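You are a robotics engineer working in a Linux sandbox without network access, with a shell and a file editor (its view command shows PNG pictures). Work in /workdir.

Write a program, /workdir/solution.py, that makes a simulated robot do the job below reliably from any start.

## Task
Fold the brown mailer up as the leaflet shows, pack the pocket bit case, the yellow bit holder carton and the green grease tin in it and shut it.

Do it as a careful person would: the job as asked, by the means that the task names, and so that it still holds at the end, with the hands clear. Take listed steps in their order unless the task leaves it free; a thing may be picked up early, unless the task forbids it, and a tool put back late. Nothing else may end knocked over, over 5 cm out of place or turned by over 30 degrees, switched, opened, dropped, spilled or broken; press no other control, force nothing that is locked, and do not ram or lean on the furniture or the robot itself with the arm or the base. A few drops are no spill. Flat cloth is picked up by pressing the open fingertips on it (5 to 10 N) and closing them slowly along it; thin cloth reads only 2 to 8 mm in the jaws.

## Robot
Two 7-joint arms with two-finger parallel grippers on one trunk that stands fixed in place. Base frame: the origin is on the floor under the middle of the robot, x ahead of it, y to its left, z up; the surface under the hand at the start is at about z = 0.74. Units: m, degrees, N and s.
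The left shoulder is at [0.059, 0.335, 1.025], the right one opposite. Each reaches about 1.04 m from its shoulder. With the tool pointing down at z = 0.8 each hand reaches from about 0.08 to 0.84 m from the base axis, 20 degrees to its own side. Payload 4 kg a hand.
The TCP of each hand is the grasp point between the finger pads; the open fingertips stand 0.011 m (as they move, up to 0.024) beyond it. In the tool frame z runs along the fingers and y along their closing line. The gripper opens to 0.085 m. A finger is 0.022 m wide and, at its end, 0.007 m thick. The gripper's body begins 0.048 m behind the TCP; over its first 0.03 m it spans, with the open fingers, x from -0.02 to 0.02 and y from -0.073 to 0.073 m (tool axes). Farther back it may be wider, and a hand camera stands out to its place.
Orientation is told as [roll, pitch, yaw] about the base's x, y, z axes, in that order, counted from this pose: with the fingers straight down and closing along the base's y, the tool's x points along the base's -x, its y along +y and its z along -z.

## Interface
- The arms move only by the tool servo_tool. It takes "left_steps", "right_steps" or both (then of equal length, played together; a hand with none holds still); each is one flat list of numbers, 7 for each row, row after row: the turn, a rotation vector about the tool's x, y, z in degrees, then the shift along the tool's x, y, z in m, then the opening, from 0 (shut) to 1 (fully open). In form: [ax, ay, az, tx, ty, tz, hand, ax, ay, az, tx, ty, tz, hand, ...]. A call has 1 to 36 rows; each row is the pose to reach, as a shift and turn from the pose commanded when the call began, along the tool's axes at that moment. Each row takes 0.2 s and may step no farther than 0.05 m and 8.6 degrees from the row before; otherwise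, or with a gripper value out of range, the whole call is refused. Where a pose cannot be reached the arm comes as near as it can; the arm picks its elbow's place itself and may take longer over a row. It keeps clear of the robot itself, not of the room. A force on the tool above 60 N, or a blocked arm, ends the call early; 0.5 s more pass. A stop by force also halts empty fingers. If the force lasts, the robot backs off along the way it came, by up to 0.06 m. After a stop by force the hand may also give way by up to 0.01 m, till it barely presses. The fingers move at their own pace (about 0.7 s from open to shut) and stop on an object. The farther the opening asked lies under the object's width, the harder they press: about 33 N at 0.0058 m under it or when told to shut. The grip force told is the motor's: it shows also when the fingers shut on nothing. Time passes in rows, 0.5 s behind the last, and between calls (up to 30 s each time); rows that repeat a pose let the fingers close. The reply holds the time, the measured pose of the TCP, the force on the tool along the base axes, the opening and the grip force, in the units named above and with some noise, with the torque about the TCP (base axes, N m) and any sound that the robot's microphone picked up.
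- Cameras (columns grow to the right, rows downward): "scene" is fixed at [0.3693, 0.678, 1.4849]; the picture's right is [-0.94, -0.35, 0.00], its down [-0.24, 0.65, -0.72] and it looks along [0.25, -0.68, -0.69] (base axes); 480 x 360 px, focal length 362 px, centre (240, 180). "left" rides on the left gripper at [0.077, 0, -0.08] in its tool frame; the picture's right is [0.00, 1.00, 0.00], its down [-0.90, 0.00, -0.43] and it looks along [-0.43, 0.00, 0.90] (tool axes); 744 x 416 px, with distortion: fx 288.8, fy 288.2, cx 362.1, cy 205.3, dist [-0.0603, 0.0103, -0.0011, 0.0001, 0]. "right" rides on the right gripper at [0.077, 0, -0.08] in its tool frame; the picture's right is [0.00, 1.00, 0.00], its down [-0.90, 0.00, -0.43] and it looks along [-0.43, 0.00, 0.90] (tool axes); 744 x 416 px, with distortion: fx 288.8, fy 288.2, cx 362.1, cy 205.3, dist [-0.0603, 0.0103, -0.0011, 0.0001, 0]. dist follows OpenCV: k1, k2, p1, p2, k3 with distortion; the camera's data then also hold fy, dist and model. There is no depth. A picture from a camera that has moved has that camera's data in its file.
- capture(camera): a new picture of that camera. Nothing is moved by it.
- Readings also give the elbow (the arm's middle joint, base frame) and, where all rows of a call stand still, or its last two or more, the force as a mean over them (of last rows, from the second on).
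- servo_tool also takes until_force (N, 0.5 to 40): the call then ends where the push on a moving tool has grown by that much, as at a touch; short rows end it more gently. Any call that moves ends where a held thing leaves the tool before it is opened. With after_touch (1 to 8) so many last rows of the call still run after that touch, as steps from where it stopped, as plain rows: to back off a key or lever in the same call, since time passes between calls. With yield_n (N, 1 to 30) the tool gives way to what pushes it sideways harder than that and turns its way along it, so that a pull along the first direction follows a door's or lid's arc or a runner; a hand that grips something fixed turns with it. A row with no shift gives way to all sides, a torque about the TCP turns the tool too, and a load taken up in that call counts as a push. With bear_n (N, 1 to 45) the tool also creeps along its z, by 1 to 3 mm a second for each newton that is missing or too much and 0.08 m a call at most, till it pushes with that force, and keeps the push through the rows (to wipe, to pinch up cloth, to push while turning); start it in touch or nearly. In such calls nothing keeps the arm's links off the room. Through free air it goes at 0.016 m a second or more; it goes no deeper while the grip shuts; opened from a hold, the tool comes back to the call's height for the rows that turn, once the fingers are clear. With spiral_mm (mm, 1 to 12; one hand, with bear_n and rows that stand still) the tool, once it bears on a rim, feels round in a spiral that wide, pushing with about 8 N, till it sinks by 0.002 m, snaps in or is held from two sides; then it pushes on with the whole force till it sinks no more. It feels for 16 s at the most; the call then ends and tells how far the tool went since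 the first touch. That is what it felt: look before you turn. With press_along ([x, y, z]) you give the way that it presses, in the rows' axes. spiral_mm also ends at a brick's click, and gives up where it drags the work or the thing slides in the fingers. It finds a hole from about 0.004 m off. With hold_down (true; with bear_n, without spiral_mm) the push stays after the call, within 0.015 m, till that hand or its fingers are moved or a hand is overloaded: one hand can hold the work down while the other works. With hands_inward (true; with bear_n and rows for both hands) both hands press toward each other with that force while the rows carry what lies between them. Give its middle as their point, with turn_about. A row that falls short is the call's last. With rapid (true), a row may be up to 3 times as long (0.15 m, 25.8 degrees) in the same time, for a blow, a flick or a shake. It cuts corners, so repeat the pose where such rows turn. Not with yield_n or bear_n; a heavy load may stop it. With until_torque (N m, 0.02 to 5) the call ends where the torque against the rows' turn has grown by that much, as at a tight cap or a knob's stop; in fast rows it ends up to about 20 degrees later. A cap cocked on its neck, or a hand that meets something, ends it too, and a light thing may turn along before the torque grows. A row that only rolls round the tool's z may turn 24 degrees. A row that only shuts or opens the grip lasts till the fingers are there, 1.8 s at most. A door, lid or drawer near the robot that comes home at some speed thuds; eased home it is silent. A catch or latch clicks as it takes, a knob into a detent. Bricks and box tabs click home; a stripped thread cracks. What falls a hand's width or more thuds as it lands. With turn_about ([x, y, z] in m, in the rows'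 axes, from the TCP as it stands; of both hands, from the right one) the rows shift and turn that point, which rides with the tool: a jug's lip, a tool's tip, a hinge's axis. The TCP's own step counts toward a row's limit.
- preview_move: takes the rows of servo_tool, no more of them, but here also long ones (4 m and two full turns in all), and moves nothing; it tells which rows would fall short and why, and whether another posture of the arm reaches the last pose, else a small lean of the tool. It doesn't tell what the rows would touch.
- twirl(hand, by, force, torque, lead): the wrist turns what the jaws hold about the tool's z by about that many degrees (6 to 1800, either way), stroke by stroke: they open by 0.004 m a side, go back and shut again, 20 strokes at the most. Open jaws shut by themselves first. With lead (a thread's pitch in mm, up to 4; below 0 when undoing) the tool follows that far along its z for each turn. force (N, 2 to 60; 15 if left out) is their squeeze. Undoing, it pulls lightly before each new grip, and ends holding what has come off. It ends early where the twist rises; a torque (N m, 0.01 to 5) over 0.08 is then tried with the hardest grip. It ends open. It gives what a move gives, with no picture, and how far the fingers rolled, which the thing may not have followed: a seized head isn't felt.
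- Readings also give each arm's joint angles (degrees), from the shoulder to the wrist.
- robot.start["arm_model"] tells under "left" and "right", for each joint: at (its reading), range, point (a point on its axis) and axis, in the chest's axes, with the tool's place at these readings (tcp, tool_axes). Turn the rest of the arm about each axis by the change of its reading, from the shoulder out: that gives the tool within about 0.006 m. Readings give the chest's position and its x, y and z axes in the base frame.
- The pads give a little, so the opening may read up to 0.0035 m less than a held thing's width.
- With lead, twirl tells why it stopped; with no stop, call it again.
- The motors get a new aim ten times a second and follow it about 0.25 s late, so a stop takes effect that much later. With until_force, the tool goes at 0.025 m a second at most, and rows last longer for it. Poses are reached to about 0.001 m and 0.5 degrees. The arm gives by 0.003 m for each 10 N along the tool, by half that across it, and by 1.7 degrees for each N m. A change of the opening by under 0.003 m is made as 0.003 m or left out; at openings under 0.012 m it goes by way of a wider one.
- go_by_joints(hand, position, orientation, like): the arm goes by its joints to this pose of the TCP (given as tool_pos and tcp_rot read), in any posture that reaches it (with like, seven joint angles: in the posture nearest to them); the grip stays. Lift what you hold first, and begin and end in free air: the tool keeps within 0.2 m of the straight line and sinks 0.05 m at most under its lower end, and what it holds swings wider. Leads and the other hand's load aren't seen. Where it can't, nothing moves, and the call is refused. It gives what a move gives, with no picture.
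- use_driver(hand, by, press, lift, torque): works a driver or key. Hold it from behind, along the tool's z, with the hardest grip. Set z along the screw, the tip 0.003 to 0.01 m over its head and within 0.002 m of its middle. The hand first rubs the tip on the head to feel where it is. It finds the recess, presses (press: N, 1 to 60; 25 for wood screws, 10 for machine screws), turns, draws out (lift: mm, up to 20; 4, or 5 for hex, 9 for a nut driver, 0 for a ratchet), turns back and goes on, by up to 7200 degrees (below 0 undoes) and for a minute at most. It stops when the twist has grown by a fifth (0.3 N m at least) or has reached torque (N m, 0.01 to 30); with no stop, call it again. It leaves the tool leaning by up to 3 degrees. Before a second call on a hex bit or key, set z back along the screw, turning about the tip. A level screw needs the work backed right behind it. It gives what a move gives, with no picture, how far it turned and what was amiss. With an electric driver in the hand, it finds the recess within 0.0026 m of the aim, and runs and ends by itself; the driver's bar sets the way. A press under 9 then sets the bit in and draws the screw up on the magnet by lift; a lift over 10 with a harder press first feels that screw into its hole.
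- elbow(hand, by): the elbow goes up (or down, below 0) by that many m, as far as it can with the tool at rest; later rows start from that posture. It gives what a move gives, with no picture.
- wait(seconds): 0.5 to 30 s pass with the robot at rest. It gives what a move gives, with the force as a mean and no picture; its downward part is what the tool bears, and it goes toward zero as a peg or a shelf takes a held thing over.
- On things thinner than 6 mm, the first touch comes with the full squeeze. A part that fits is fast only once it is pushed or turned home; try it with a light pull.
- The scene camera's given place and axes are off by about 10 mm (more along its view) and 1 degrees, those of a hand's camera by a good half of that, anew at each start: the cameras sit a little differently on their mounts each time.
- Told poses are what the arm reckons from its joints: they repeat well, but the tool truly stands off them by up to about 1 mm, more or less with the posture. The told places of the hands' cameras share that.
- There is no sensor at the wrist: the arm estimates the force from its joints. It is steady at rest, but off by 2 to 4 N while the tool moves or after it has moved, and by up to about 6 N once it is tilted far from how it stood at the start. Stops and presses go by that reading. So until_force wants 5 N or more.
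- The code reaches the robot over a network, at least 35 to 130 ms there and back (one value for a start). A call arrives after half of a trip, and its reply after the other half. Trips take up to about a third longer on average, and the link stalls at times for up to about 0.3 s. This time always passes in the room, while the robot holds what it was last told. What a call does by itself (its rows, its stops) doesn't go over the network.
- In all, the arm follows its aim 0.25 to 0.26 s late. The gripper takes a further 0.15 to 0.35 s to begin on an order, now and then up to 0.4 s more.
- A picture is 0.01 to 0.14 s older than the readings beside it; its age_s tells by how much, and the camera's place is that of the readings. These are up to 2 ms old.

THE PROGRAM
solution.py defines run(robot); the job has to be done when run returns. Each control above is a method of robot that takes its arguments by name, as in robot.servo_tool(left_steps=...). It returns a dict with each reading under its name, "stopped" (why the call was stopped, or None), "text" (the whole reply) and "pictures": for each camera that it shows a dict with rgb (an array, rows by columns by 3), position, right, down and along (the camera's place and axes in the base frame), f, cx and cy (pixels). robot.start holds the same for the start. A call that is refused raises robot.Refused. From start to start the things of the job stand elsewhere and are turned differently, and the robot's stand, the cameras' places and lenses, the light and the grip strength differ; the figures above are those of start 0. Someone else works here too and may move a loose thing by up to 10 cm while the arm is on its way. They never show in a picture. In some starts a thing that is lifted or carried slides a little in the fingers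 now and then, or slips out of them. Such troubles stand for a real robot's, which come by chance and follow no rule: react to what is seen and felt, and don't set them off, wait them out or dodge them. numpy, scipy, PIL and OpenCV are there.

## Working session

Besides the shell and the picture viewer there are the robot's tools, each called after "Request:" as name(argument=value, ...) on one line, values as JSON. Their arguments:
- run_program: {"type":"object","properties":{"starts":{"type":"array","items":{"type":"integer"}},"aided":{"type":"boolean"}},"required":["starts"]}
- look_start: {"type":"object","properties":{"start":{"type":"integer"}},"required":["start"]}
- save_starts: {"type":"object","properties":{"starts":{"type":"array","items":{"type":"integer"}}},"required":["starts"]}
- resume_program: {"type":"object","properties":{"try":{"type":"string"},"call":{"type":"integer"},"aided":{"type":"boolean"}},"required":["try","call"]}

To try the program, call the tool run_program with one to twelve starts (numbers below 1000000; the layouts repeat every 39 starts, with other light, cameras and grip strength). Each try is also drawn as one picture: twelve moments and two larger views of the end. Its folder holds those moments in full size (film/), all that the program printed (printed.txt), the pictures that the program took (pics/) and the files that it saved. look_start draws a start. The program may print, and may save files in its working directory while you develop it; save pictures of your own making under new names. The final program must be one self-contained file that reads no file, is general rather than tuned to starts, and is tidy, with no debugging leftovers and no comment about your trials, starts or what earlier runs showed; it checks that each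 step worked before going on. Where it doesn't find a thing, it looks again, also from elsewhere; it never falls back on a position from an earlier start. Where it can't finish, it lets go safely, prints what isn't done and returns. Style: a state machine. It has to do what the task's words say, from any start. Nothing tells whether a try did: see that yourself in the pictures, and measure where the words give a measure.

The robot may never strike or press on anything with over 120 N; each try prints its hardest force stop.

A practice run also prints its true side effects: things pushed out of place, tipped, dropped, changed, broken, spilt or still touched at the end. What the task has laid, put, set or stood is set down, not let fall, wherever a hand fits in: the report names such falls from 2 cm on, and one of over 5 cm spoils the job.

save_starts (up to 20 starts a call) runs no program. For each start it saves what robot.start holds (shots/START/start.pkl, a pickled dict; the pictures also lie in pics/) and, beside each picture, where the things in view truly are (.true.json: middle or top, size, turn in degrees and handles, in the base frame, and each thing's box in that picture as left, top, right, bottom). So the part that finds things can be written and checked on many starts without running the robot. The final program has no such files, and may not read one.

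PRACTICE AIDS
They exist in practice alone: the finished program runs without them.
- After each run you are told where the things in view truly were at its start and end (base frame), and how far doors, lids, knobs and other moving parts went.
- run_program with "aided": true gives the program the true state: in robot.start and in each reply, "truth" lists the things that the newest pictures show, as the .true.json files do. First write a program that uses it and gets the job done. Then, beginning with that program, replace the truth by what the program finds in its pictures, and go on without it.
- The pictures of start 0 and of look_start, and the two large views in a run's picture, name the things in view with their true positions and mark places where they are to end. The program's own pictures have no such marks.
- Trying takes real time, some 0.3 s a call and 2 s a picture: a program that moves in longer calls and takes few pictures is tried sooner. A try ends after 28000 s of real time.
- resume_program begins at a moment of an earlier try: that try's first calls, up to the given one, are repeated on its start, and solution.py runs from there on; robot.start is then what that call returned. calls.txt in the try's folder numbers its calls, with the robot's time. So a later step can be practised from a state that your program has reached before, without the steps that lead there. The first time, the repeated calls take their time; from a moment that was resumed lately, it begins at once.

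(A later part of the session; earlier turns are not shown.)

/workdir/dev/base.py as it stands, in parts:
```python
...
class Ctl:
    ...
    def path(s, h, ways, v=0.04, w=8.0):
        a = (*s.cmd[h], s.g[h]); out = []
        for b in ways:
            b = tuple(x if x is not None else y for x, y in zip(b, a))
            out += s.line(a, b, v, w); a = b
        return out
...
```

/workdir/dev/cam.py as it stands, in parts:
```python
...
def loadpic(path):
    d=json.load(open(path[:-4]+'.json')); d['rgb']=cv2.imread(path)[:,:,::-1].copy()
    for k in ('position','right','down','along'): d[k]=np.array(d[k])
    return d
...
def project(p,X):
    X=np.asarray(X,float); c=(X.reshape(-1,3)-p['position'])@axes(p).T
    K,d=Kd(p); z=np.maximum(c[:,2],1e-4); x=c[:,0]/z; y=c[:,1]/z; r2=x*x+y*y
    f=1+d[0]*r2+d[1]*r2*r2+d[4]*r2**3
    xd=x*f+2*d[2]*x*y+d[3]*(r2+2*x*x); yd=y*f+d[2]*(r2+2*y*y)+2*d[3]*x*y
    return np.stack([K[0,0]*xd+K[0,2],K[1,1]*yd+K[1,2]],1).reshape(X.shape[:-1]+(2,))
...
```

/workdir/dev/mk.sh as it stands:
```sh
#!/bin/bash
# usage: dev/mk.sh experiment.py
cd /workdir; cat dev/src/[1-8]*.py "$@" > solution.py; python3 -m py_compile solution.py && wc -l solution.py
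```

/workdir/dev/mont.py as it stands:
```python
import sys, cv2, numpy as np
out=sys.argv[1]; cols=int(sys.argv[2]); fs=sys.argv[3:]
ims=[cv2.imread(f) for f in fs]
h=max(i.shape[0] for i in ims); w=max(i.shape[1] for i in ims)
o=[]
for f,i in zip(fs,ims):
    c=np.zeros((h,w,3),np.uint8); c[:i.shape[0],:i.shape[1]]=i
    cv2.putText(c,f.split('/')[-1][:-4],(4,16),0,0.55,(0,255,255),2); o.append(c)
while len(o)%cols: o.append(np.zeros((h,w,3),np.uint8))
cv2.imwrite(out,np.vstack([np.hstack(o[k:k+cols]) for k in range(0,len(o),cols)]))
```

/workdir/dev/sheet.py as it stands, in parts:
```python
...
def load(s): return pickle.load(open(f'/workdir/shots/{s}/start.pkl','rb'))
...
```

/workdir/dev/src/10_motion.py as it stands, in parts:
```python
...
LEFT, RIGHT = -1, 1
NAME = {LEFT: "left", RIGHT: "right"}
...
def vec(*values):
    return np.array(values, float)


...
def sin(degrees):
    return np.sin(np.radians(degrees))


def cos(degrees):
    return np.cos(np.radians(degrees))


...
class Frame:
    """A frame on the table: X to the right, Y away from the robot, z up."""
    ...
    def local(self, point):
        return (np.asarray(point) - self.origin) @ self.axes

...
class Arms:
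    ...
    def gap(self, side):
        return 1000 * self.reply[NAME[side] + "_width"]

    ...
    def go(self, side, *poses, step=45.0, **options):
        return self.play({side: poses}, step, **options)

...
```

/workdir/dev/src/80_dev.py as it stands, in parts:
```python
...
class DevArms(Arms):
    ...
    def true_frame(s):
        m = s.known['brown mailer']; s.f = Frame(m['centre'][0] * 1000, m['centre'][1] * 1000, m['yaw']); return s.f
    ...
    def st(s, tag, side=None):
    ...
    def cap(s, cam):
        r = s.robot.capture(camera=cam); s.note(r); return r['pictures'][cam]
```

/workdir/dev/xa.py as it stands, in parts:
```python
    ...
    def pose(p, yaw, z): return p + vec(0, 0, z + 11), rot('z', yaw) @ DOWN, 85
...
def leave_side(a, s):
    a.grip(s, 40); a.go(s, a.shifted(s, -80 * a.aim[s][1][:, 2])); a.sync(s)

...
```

```bash
cd /workdir && python3 - <<'E'
import json,numpy as np
L=json.load(open('dev/layouts.json'))
for k,v in L.items():
    out=[]
    for n,(x,y,yaw) in v['items'].items():
        s=1 if y>0 else -1
        d=np.hypot(x-0.059,y-s*0.335)
        b=np.degrees(np.arctan2(y-s*.335,x-.059))
        out.append(f"{n.split()[-1]:6s}{x*1000:4.0f} {y*1000:4.0f} {((yaw-b+90)%180-90):4.0f} d{d*1000:3.0f}{'*' if d>0.715 else ' '}")
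    print(f"{k:>2s} e{v['edge']*100:.0f} m{v['m'][0]*1000:.0f} {v['m'][1]*1000:4.0f} {v['m'][2]:4.0f} |",' | '.join(out))
E
```

```text
 0 e45 m589   17  -85 | case   532  337  -11 d473  | carton 712 -355  -45 d653  | tin    851 -303   83 d793*
 1 e40 m518  -30  -65 | case   543  299  -88 d485  | carton 510 -333   33 d451  | tin    740 -332   51 d681 
 2 e40 m545    2  -91 | case   517  359   57 d459  | carton 738 -197   57 d693  | tin    467 -307   30 d409 
 3 e45 m600   86  -82 | case   603  362    6 d545  | carton 787  -91   -9 d768* | tin    511 -199  -15 d472 
 4 e40 m613   48   66 | case   520  367  -55 d462  | carton 609 -330   44 d550  | tin    738 -187  -47 d695 
 5 e40 m537   25  -88 | case   727  310   69 d668  | carton 484 -296   -7 d427  | tin    755 -185   71 d712 
 6 e40 m540   36  -69 | case   666  309   -4 d608  | carton 559 -302  -16 d501  | tin    717 -313   17 d658 
 7 e40 m528  -25  -59 | case   481  350   46 d422  | carton 533 -306   79 d475  | tin    721 -250  -47 d667 
 8 e40 m487   11  -96 | case   698  327   48 d639  | carton 599 -297  -49 d541  | tin    699 -191  -36 d656 
 9 e45 m596   27  -67 | case   536  338  -26 d477  | carton 552 -260   63 d499  | tin    661 -268  -82 d606 
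10 e45 m559  102  -85 | case   672  423  -88 d619  | carton 616 -202  -34 d573  | tin    796 -104   47 d772*
11 e40 m566 -179  -61 | case   524  261  -71 d471  | carton 584 -463  -24 d540  | tin    777 -351  -38 d718*
12 e45 m591   38  -83 | case   758  310  -78 d699  | carton 646 -274  -82 d590  | tin    767 -281   44 d710 
13 e45 m550   40  -81 | case   592  375   -3 d534  | carton 815 -342  -65 d756* | tin    601 -365  -24 d543 
14 e45 m552  -58  -85 | case   562  260  -69 d509  | carton 587 -373  -29 d529  | tin    729 -263  -22 d674 
15 e35 m477  -59 -109 | case   637  154   57 d606  | carton 409 -379  -82 d353  | tin    761 -406  -26 d706 
16 e40 m507  -52 -101 | case   491  334  -90 d432  | carton 615 -307  -89 d557  | tin    519 -360  -37 d461 
17 e45 m561   -5  -85 | case   553  295   79 d496  | carton 646 -331   -7 d587  | tin    764 -207  -49 d717*
18 e40 m565   -1  -88 | case   661  268   48 d606  | carton 727 -207  -70 d680  | tin    448 -244  -33 d400 
19 e45 m612   33 -116 | case   725  349   28 d666  | carton 557 -316   86 d498  | tin    783 -285  -23 d726*
20 e40 m522   84 -121 | case   548  380  -70 d491  | carton 504 -263   51 d451  | tin    737 -205   74 d690 
21 e40 m560 -155  -55 | case   636  235   78 d586  | carton 498 -438   32 d451  | tin    679 -448   58 d630 
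22 e40 m541   -7 -106 | case   654  299   20 d596  | carton 497 -328  -72 d438  | tin    611 -317  -62 d552 
23 e40 m567  -32 -121 | case   619  332  -62 d560  | carton 630 -345  -24 d571  | tin    755 -304  -11 d697 
24 e45 m568   92  -74 | case   564  428   43 d513  | carton 621 -258  -74 d567  | tin    713 -138   -7 d683 
25 e30 m436   14  -73 | case   535  298  -27 d477  | carton 545 -322    6 d486  | tin    646 -394  -81 d590 
26 e40 m500   30  -88 | case   667  373  -56 d609  | carton 664 -362   27 d606  | tin    552 -239   68 d502 
27 e30 m382  -81  -91 | case   579  225    3 d532  | carton 512 -303  -77 d454  | tin    733 -273  -57 d677 
28 e45 m601   41  -55 | case   747  391  -80 d690  | carton 621 -301  -40 d563  | tin    738 -249  -80 d684 
29 e40 m500 -129  -92 | case   476  257  -82 d424  | carton 688 -422  -38 d635  | tin    592 -360    7 d534 
30 e40 m564  -47 -103 | case   574  228   59 d526  | carton 579 -354   46 d520  | tin    797 -341  -44 d738*
31 e45 m616   98  -73 | case   568  466   72 d526  | carton 740 -226  -36 d690  | tin    804  -71  -69 d790*
32 e40 m519   31 -114 | case   554  340    0 d495  | carton 686 -237   39 d635  | tin    785 -255   -8 d730*
33 e40 m539    1  -91 | case   474  387   50 d418  | carton 748 -261   75 d693  | tin    495 -348  -46 d436 
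34 e40 m572 -107  -56 | case   502  328   69 d443  | carton 596 -344  -56 d537  | tin    779 -251   49 d725*
35 e40 m584   40  -53 | case   590  293  -64 d533  | carton 502 -297   27 d445  | tin    631 -256  -76 d577 
36 e40 m531   46  -92 | case   741  287  -37 d684  | carton 556 -264  -79 d502  | tin    683 -202   81 d638 
37 e45 m566  -29 -118 | case   569  277   -8 d513  | carton 910 -333  -52 d851* | tin    677 -316  -69 d618 
38 e45 m582    8 -116 | case   517  292  -79 d460  | carton 616 -349   75 d557  | tin    753 -324  -24 d694 
```

```bash
cd /workdir && python3 dev/mont.py view/ov.png 4 $(for i in 0 3 4 9 11 13 15 18 25 27 30 37; do echo shots/$i/pics/000_scene.png; done) && python3 -c "
from PIL import Image; print(Image.open('view/ov.png').size)"
```

```text
(1920, 1080)
```

View /workdir/view/ov.png

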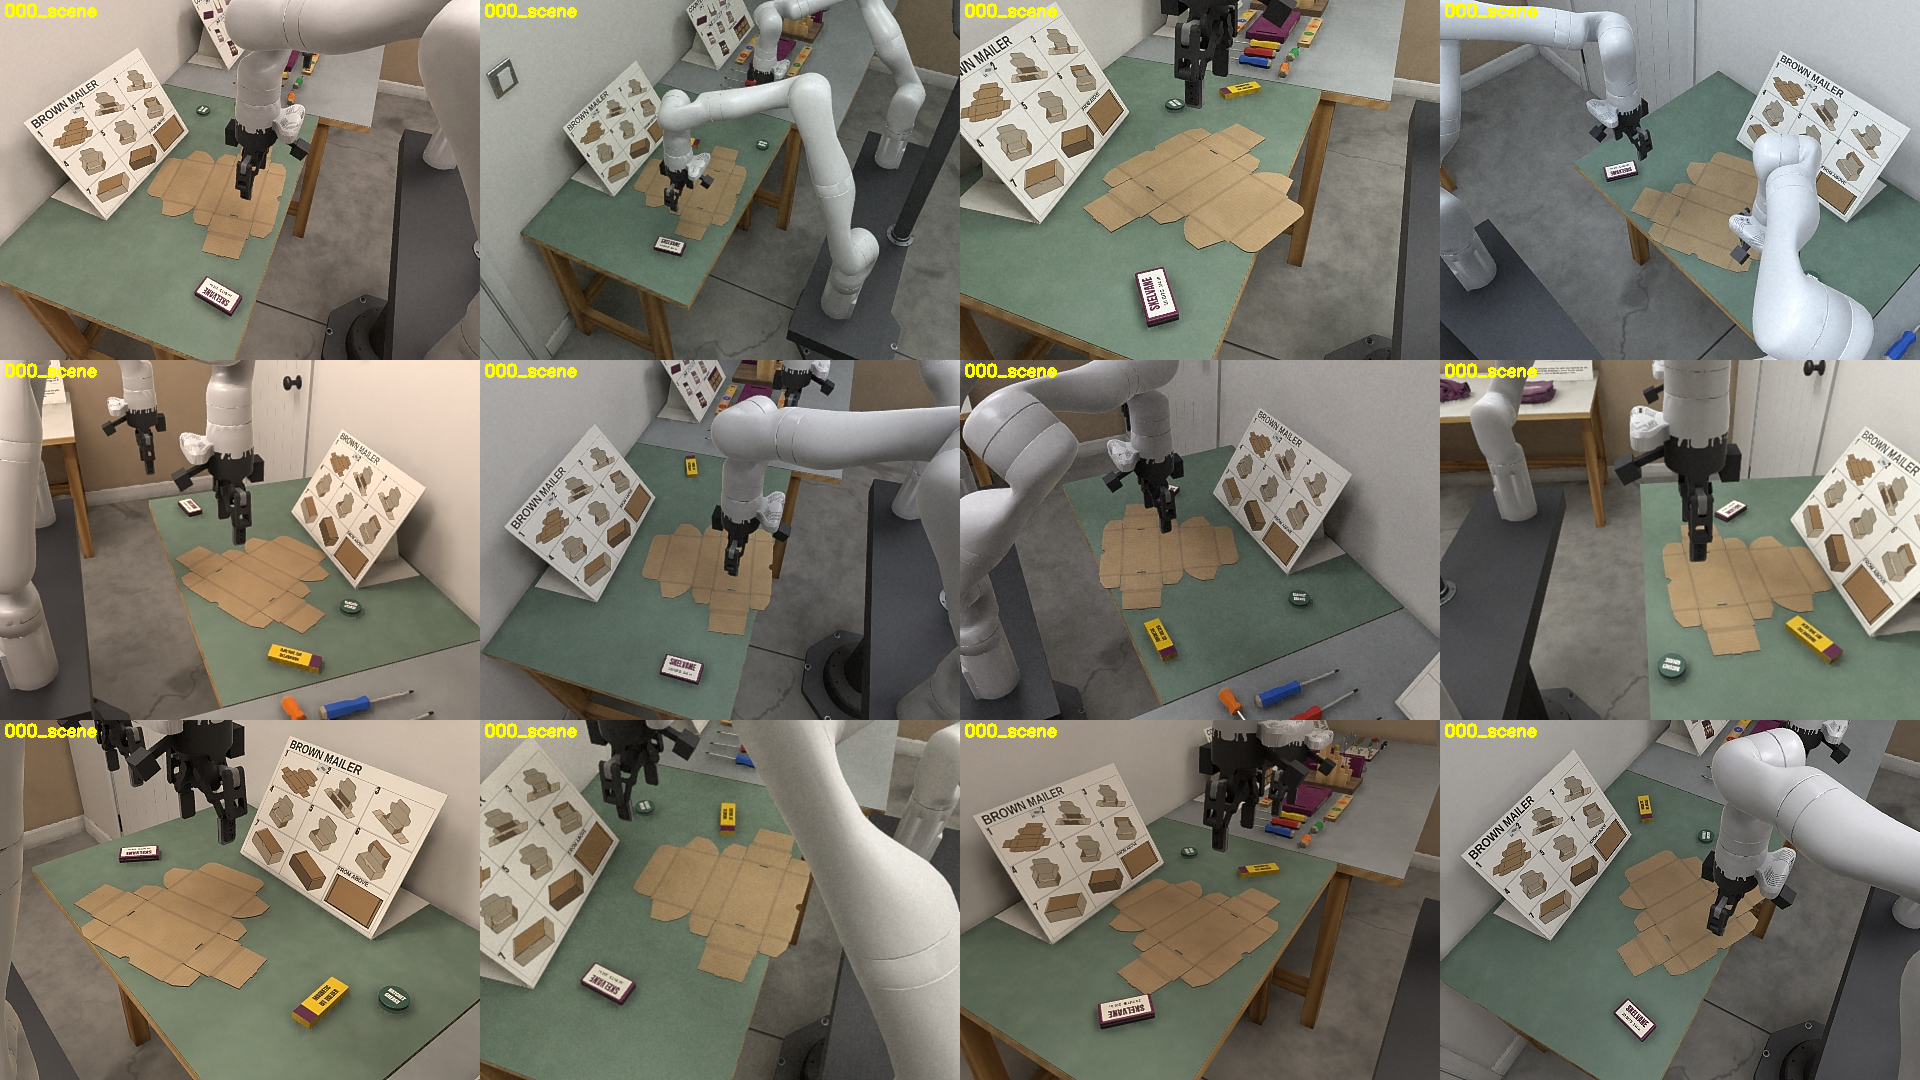

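```bash
cd /workdir && cat >> dev/xa.py <<'E'

ITEMS = {'pocket bit case': (96, 48, 17, -27, 25.5), 'green grease tin': (51, 51, 16, 49.5, 25.5), 'yellow bit holder carton': (110, 36, 16, 0, 27)}

def true_item(a, name):
    m = a.known[name]; yaw = (m['yaw'] + 180) % 180 - 180
    if 'tin' in name: yaw = -90
    return Frame(m['centre'][0] * 1000, m['centre'][1] * 1000, yaw)

def item_st(a, name, tag, s):
    m = a.known[name]; a.st(tag, s); print('     ', name in a.fresh, a.f.local(vec(*m['centre']) * 1000).round(0), m['yaw'] - a.f.yaw, m['tilt'])

def pack(a, name, under=2.5, Y=-7):
    length, width, height, X, Z = ITEMS[name]
    it = true_item(a, name); s = LEFT if it.y > 0 else RIGHT
    g = lambda z, gap: it.pose(s, (0, 0, z), gap, turn=90, back=-5)
    a.go(s, g(120, 85)); it = true_item(a, name); a.go(s, g(50, 85)); a.cap(NAME[s]); it = true_item(a, name)
    z0 = height - 10
    a.go(s, g(25, width + 16), g(z0, width + 16), step=15); a.go(s, *[g(z0, width + 3)] * 2, *[g(z0, width - under)] * 4); item_st(a, name, 'gripped', s); print('grip', a.gap(s), a.reply[NAME[s] + '_finger_force'])
    f = a.true_frame(); h = lambda x, y, z, gap=width - under: f.pose(s, (s * x, y, z), gap, turn=90, back=-5)
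    a.go(s, g(40, width - under), step=15); a.go(s, g(85, width - under), h(s * 170, -50, 85), h(X, -50, 85), h(X, Y - 10, 85)); item_st(a, name, 'over', s); a.cap(NAME[s])
    a.go(s, h(X, Y, 75), h(X, Y, 50), step=8); item_st(a, name, 'in', s)
    a.go(s, h(X, Y, Z), step=5); item_st(a, name, 'down', s); a.cap(NAME[s])
    a.go(s, *[h(X, Y, Z, width + 4)] * 4); item_st(a, name, 'open', s)
    a.go(s, h(X, Y, 75, width + 4), h(X, -40, 100, width + 4), step=10); item_st(a, name, 'out', s); a.cap(NAME[s])
    a.go(s, f.pose(s, (220, -40, 170), 40, out=35, turn=45))
E
cat > dev/x3.py <<'E'
def run(robot):
    a = DevArms(robot); a.hide = 'lfe lbe rfe rbe lo lt li ro rt ri F B'.split()
    aside = lambda s: a.go(s, a.f.pose(s, (220, -40, 170), 40, out=35, turn=45))
    a.true_frame(); leave_side(a, LEFT); aside(LEFT); print(a.reply['pictures'].keys())
    a.cap('scene'); a.cap('left'); a.cap('right')
    for n in ITEMS: pack(a, n)
    a.cap('scene')
E
dev/mk.sh dev/xa.py dev/x3.py
```

```text
382 solution.py
```

Request:
resume_program(try="032_start22", call=127, aided=true)

```text
start 22: the program ran to its end; ended at 374 s after 52 calls; force stops 0; side effects: none; picture: runs/034_start22/film.png
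truly, at the start (base frame, m): brown mailer middle [0.541, -0.007, 0.741], turned -106.0 degrees; pocket bit case middle [0.654, 0.299, 0.748], turned 17.0 degrees; brown mailer inside top [0.545, -0.008, 0.743], turned -106.0 degrees; yellow bit holder carton middle [0.497, -0.328, 0.748], turned -71.0 degrees; green grease tin middle [0.611, -0.317, 0.748], turned -60.0 degrees; brown mailer left front ear middle [0.497, 0.127, 0.741], turned to -0.0 degrees (shut 90.0, open 0.0); brown mailer left outer wall middle [0.576, 0.115, 0.741], turned to -0.0 degrees (shut 90.0, open 0.0); brown mailer left wall top middle [0.585, 0.146, 0.741], turned to -0.0 degrees (shut 90.0, open 0.0); brown mailer left inner wall middle [0.593, 0.177, 0.741], turned to -0.0 degrees (shut 90.0, open 0.0); brown mailer left back ear middle [0.649, 0.084, 0.741], turned to 0.0 degrees (shut 90.0, open 0.0); brown mailer front wall middle [0.464, 0.015, 0.741], turned to 0.0 degrees (shut 90.0, open 0.0); brown mailer back wall middle [0.619, -0.029, 0.741], turned to -0.0 degrees (shut 90.0, open 0.0); brown mailer left lid wing middle [0.724, 0.053, 0.741], turned to 0.0 degrees (shut 90.0, open 0.0); brown mailer right inner wall middle [0.489, -0.191, 0.741], turned to -0.0 degrees (shut 90.0, open 0.0); brown mailer right wall top middle [0.497, -0.161, 0.741], turned to -0.0 degrees (shut 90.0, open 0.0); brown mailer lid middle [0.694, -0.051, 0.741], turned to -0.0 degrees (shut 90.0, open 0.0)
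truly, at the end (base frame, m): brown mailer middle [0.504, 0.007, 0.741], turned -92.0 degrees; pocket bit case middle [0.499, 0.034, 0.751], turned 88.0 degrees; brown mailer inside top [0.508, 0.007, 0.743], turned -92.0 degrees; yellow bit holder carton middle [0.497, 0.007, 0.768], turned -92.0 degrees; green grease tin middle [0.497, -0.041, 0.751], turned -65.0 degrees; brown mailer left lid wing middle [0.562, 0.113, 0.85], turned to 0.1 degrees (shut 90.0, open 0.0); brown mailer right lid wing middle [0.555, -0.103, 0.85], turned to 0.0 degrees (shut 90.0, open 0.0); brown mailer left wall top middle [0.507, 0.102, 0.799], turned to 92.5 degrees (shut 90.0, open 0.0); brown mailer right wall top middle [0.501, -0.088, 0.799], turned to 92.5 degrees (shut 90.0, open 0.0); brown mailer left front ear middle [0.478, 0.103, 0.769], turned to 89.4 degrees (shut 90.0, open 0.0); brown mailer left outer wall middle [0.507, 0.106, 0.771], turned to 89.5 degrees (shut 90.0, open 0.0); brown mailer right front ear middle [0.471, -0.087, 0.769], turned to 89.4 degrees (shut 90.0, open 0.0); brown mailer right outer wall middle [0.501, -0.091, 0.771], turned to 89.5 degrees (shut 90.0, open 0.0); brown mailer left inner wall middle [0.507, 0.099, 0.771], turned to 86.8 degrees (shut 90.0, open 0.0); brown mailer right inner wall middle [0.501, -0.084, 0.771], turned to 86.7 degrees (shut 90.0, open 0.0); brown mailer left back ear middle [0.537, 0.101, 0.769], turned to 89.4 degrees (shut 90.0, open 0.0)
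truly, parts that move: brown mailer left front ear turns from 90 (shut) to 0 (open) degrees: -0 at the start, -0 to 89.4 on the way, 89.4 at the end; brown mailer left outer wall turns from 90 (shut) to 0 (open) degrees: -0 at the start, -0 to 89.6 on the way, 89.5 at the end; brown mailer left wall top turns from 90 (shut) to 0 (open) degrees: -0 at the start, -0 to 93.6 on the way, 92.5 at the end; brown mailer left inner wall turns from 90 (shut) to 0 (open) degrees: -0 at the start, -0 to 86.9 on the way, 86.8 at the end; brown mailer left back ear turns from 90 (shut) to 0 (open) degrees: 0 at the start, 0 to 89.4 on the way, 89.4 at the end; brown mailer front wall turns from 90 (shut) to 0 (open) degrees: 0 at the start, 0 to 89.3 on the way, 89.2 at the end; brown mailer back wall turns from 90 (shut) to 0 (open) degrees: -0 at the start, -0 to 89.3 on the way, 89.2 at the end; brown mailer left lid wing turns from 90 (shut) to 0 (open) degrees: 0 at the start, 0 to 0.1 on the way, 0.1 at the end
dict_keys([])
[0] gripped t=316 l tip [-297 135  7] g49 F[ 2 -0 -1] e1209 m=[ 0 -1 1] 0 0 | 
      True [-297.  136.    9.] 109.0 0
grip 48.800000000000004 17.9
[1] over t=321 l tip [-27 -17 85] g49 F[-0 -0 -2] e1338 m=[0 0 1] 0 0 | 
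      True [-26. -18.  86.] 180.0 0
[2] in t=323 l tip [-27 -7 50] g49 F[ 0 1 -2] e1319 m=[0 0 1] 0 0 | 
      True [-27.  -8.  51.] 180.0 0
[3] down t=325 l tip [-26 -7 26] g49 F[ 0 1 -1] e1306 m=[0 0 1] 0 0 | 
      True [-26.  -8.  27.] 180.0 0
[4] open t=326 l tip [-27 -7 25] g52 F[ 1 0 -0] e1306 m=[ 0 -2 1] 0 0 | 
      True [-27.  -8.  11.] 180.0 0
[5] out t=329 l tip [-27 -40 99] g52 F[ 1 1 -0] e1352 m=[ 0 -2 1] 0 0 | 
      True [-27.  -8.  11.] 180.0 0
[6] gripped t=338 r tip [320 116  6] g51 F[-1 1 -1] e1283 m=[ 0 -2 1] 0 0 | 
      True [320. 116.   9.] 32.0 0
grip 51.1 17.0
[7] over t=342 r tip [ 49 -17 86] g51 F[2 1 1] e1342 m=[0 0 1] 0 0 | 
      True [ 50. -17.  89.] 30.0 0
[8] in t=344 r tip [50 -7 51] g51 F[ 2 2 -0] e1323 m=[0 0 1] 0 0 | 
      True [49. -7. 54.] 30.0 0
[9] down t=346 r tip [49 -6 27] g51 F[ 1 3 -0] e1312 m=[0 0 1] 0 0 | 
      True [49. -6. 30.] 30.0 0
[10] open t=347 r tip [49 -7 26] g55 F[0 3 2] e1311 m=[ 0 -1 1] 0 0 | LID=-2
      True [48. -6. 11.] 27.0 0
[11] out t=350 r tip [ 50 -39 101] g55 F[ 2 1 -1] e1356 m=[ 0 -1 1] 0 0 | 
      True [48. -6. 11.] 27.0 0
[12] gripped t=360 r tip [335  5  7] g36 F[ 2 1 -1] e1316 m=[ 0 -1 1] 0 0 | 
      True [335.   6.   9.] 21.0 0
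grip 36.3 6.8
[13] over t=364 r tip [ -0 -17 86] g36 F[ 2 -0 1] e1317 m=[0 0 1] 0 0 | 
      True [ -0. -17.  88.] 0.0 0
[14] in t=366 r tip [ 0 -6 51] g36 F[1 0 1] e1299 m=[0 0 1] 0 0 | 
      True [ 0. -7. 54.] 0.0 0
[15] down t=367 r tip [ 0 -7 28] g36 F[1 2 1] e1288 m=[0 0 1] 0 0 | 
      True [ 0. -7. 30.] 0.0 0
[16] open t=369 r tip [ 0 -7 28] g40 F[0 3 0] e1288 m=[0 0 1] 0 0 | 
      True [ 0. -7. 28.] 0.0 0
[17] out t=372 r tip [ 1 -39 101] g40 F[2 2 1] e1331 m=[0 0 1] 0 0 | 
      True [ 0. -7. 28.] 0.0 0
```

```bash
cd /workdir && ls runs/034_start22/pics | grep png && python3 dev/mont.py view/p.png 3 $(ls runs/034_start22/pics/*.png | tail -16 | head -15)
```

```text
168_scene.png
169_left.png
170_right.png
173_left.png
178_left.png
181_left.png
185_left.png
189_right.png
194_right.png
197_right.png
201_right.png
205_right.png
210_right.png
214_right.png
217_right.png
219_scene.png
```

View /workdir/view/p.png

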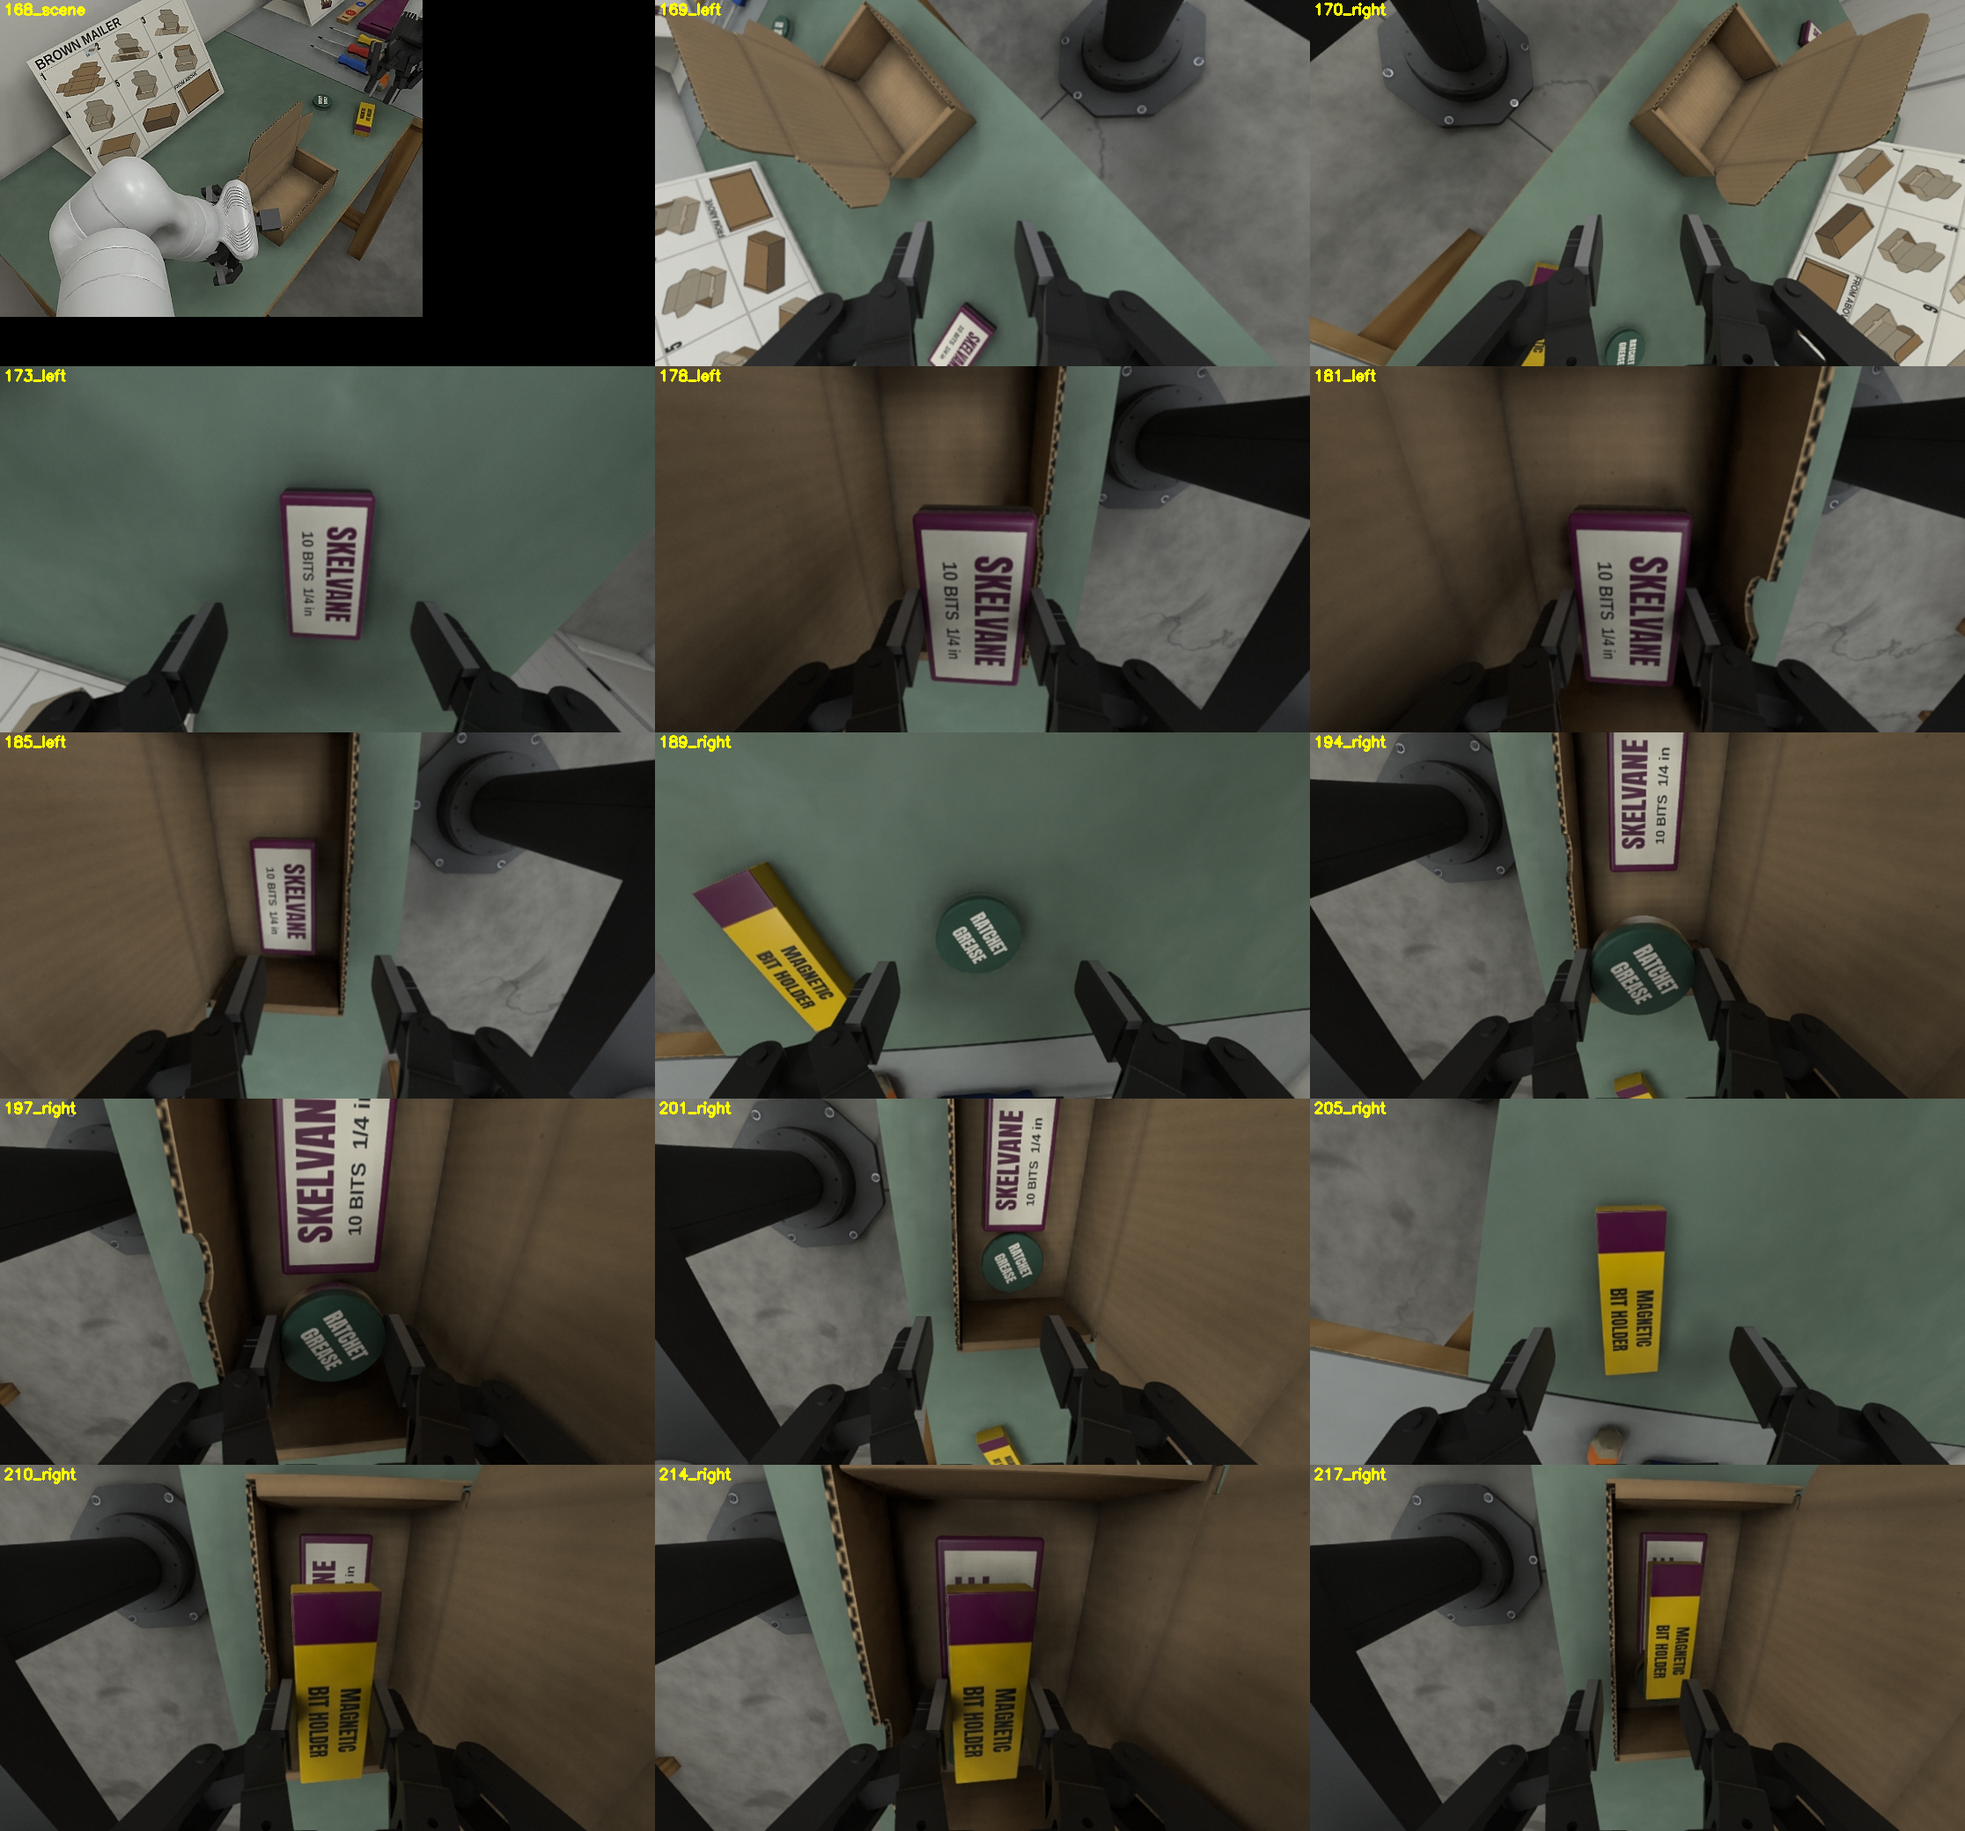

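```bash
cd /workdir && ls runs/034_start22/pics | head -4; cat > dev/colstat.py <<'E'
import sys,json,numpy as np,cv2
sys.path.insert(0,'dev'); from cam import *
L=json.load(open('dev/layouts.json'))
def uv(px):
    px=px.astype(float)+4; return np.log(px[...,0]/px[...,1]),np.log(px[...,2]/px[...,1]),px[...,1]-4
rows=[]; zs=set()
for i in range(39):
    for c in ('left','right'):
        p=loadpic(f'shots/{i}/pics/000_{c}.png'); T={t['name']:t for t in json.load(open(f'shots/{i}/pics/000_{c}.true.json'))['things']}
        for t in T.values():
            if 'foot_top_z' in t: zs.add(t['foot_top_z'][0])
        def patch(cx,cy,yaw,hx,hy,z):
            X,Y=np.meshgrid(np.linspace(-hx,hx,20),np.linspace(-hy,hy,20)); a=np.radians(yaw)
            P=np.stack([cx+X*np.cos(a)-Y*np.sin(a),cy+X*np.sin(a)+Y*np.cos(a),X*0+z],-1); q=project(p,P).reshape(-1,2).round().astype(int)
            ok=(q[:,0]>=0)&(q[:,0]<744)&(q[:,1]>=0)&(q[:,1]<250); q=q[ok]
            return p['rgb'][q[:,1],q[:,0]]
        m=L[str(i)]['m']; card=patch(*m,.09,.09,.743)
        u,v,g=uv(cv2.GaussianBlur(p['rgb'],(0,0),1.5)); t=(u<-0.08)&(v<0.05)&(g>40)
        r=[i,c,len(card)]+[np.median(x) for x in uv(card)]+[t.mean(),np.median(u[t]),np.median(v[t]),np.median(g[t]),u[t].std(),v[t].std()]
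        rows.append(r)
print(zs)
A=np.array([r[2:] for r in rows if r[2]>100],float)
np.set_printoptions(precision=2,suppress=True,linewidth=150)
print('n cardu cardv cardg tfrac tu tv tg su sv'); print(np.percentile(A,[0,5,50,95,100],axis=0))
D=A[:,1:3]-A[:,5:7]; print('card-table',np.percentile(D,[0,5,50,95,100],axis=0))
E
python3 dev/colstat.py; python3 dev/mont.py view/p.png 3 $(for i in 0 3 9 15 25 30; do echo shots/$i/pics/000_left.png shots/$i/pics/000_right.png; done)
```

```text
168_scene.json
168_scene.png
169_left.json
169_left.png
{0.74}
n cardu cardv cardg tfrac tu tv tg su sv
[[138.     0.1   -0.35  93.     0.14  -0.22  -0.2   87.     0.01   0.01]
 [292.8    0.12  -0.35 103.6    0.21  -0.19  -0.19  99.8    0.01   0.01]
 [400.     0.17  -0.29 129.     0.28  -0.14  -0.14 117.     0.03   0.02]
 [400.     0.22  -0.23 155.4    0.38  -0.09  -0.08 135.2    0.07   0.05]
 [400.     0.24  -0.2  168.     0.44  -0.09  -0.06 141.     0.09   0.07]]
card-table [[ 0.3  -0.16]
 [ 0.3  -0.16]
 [ 0.31 -0.15]
 [ 0.33 -0.14]
 [ 0.33 -0.13]]
```

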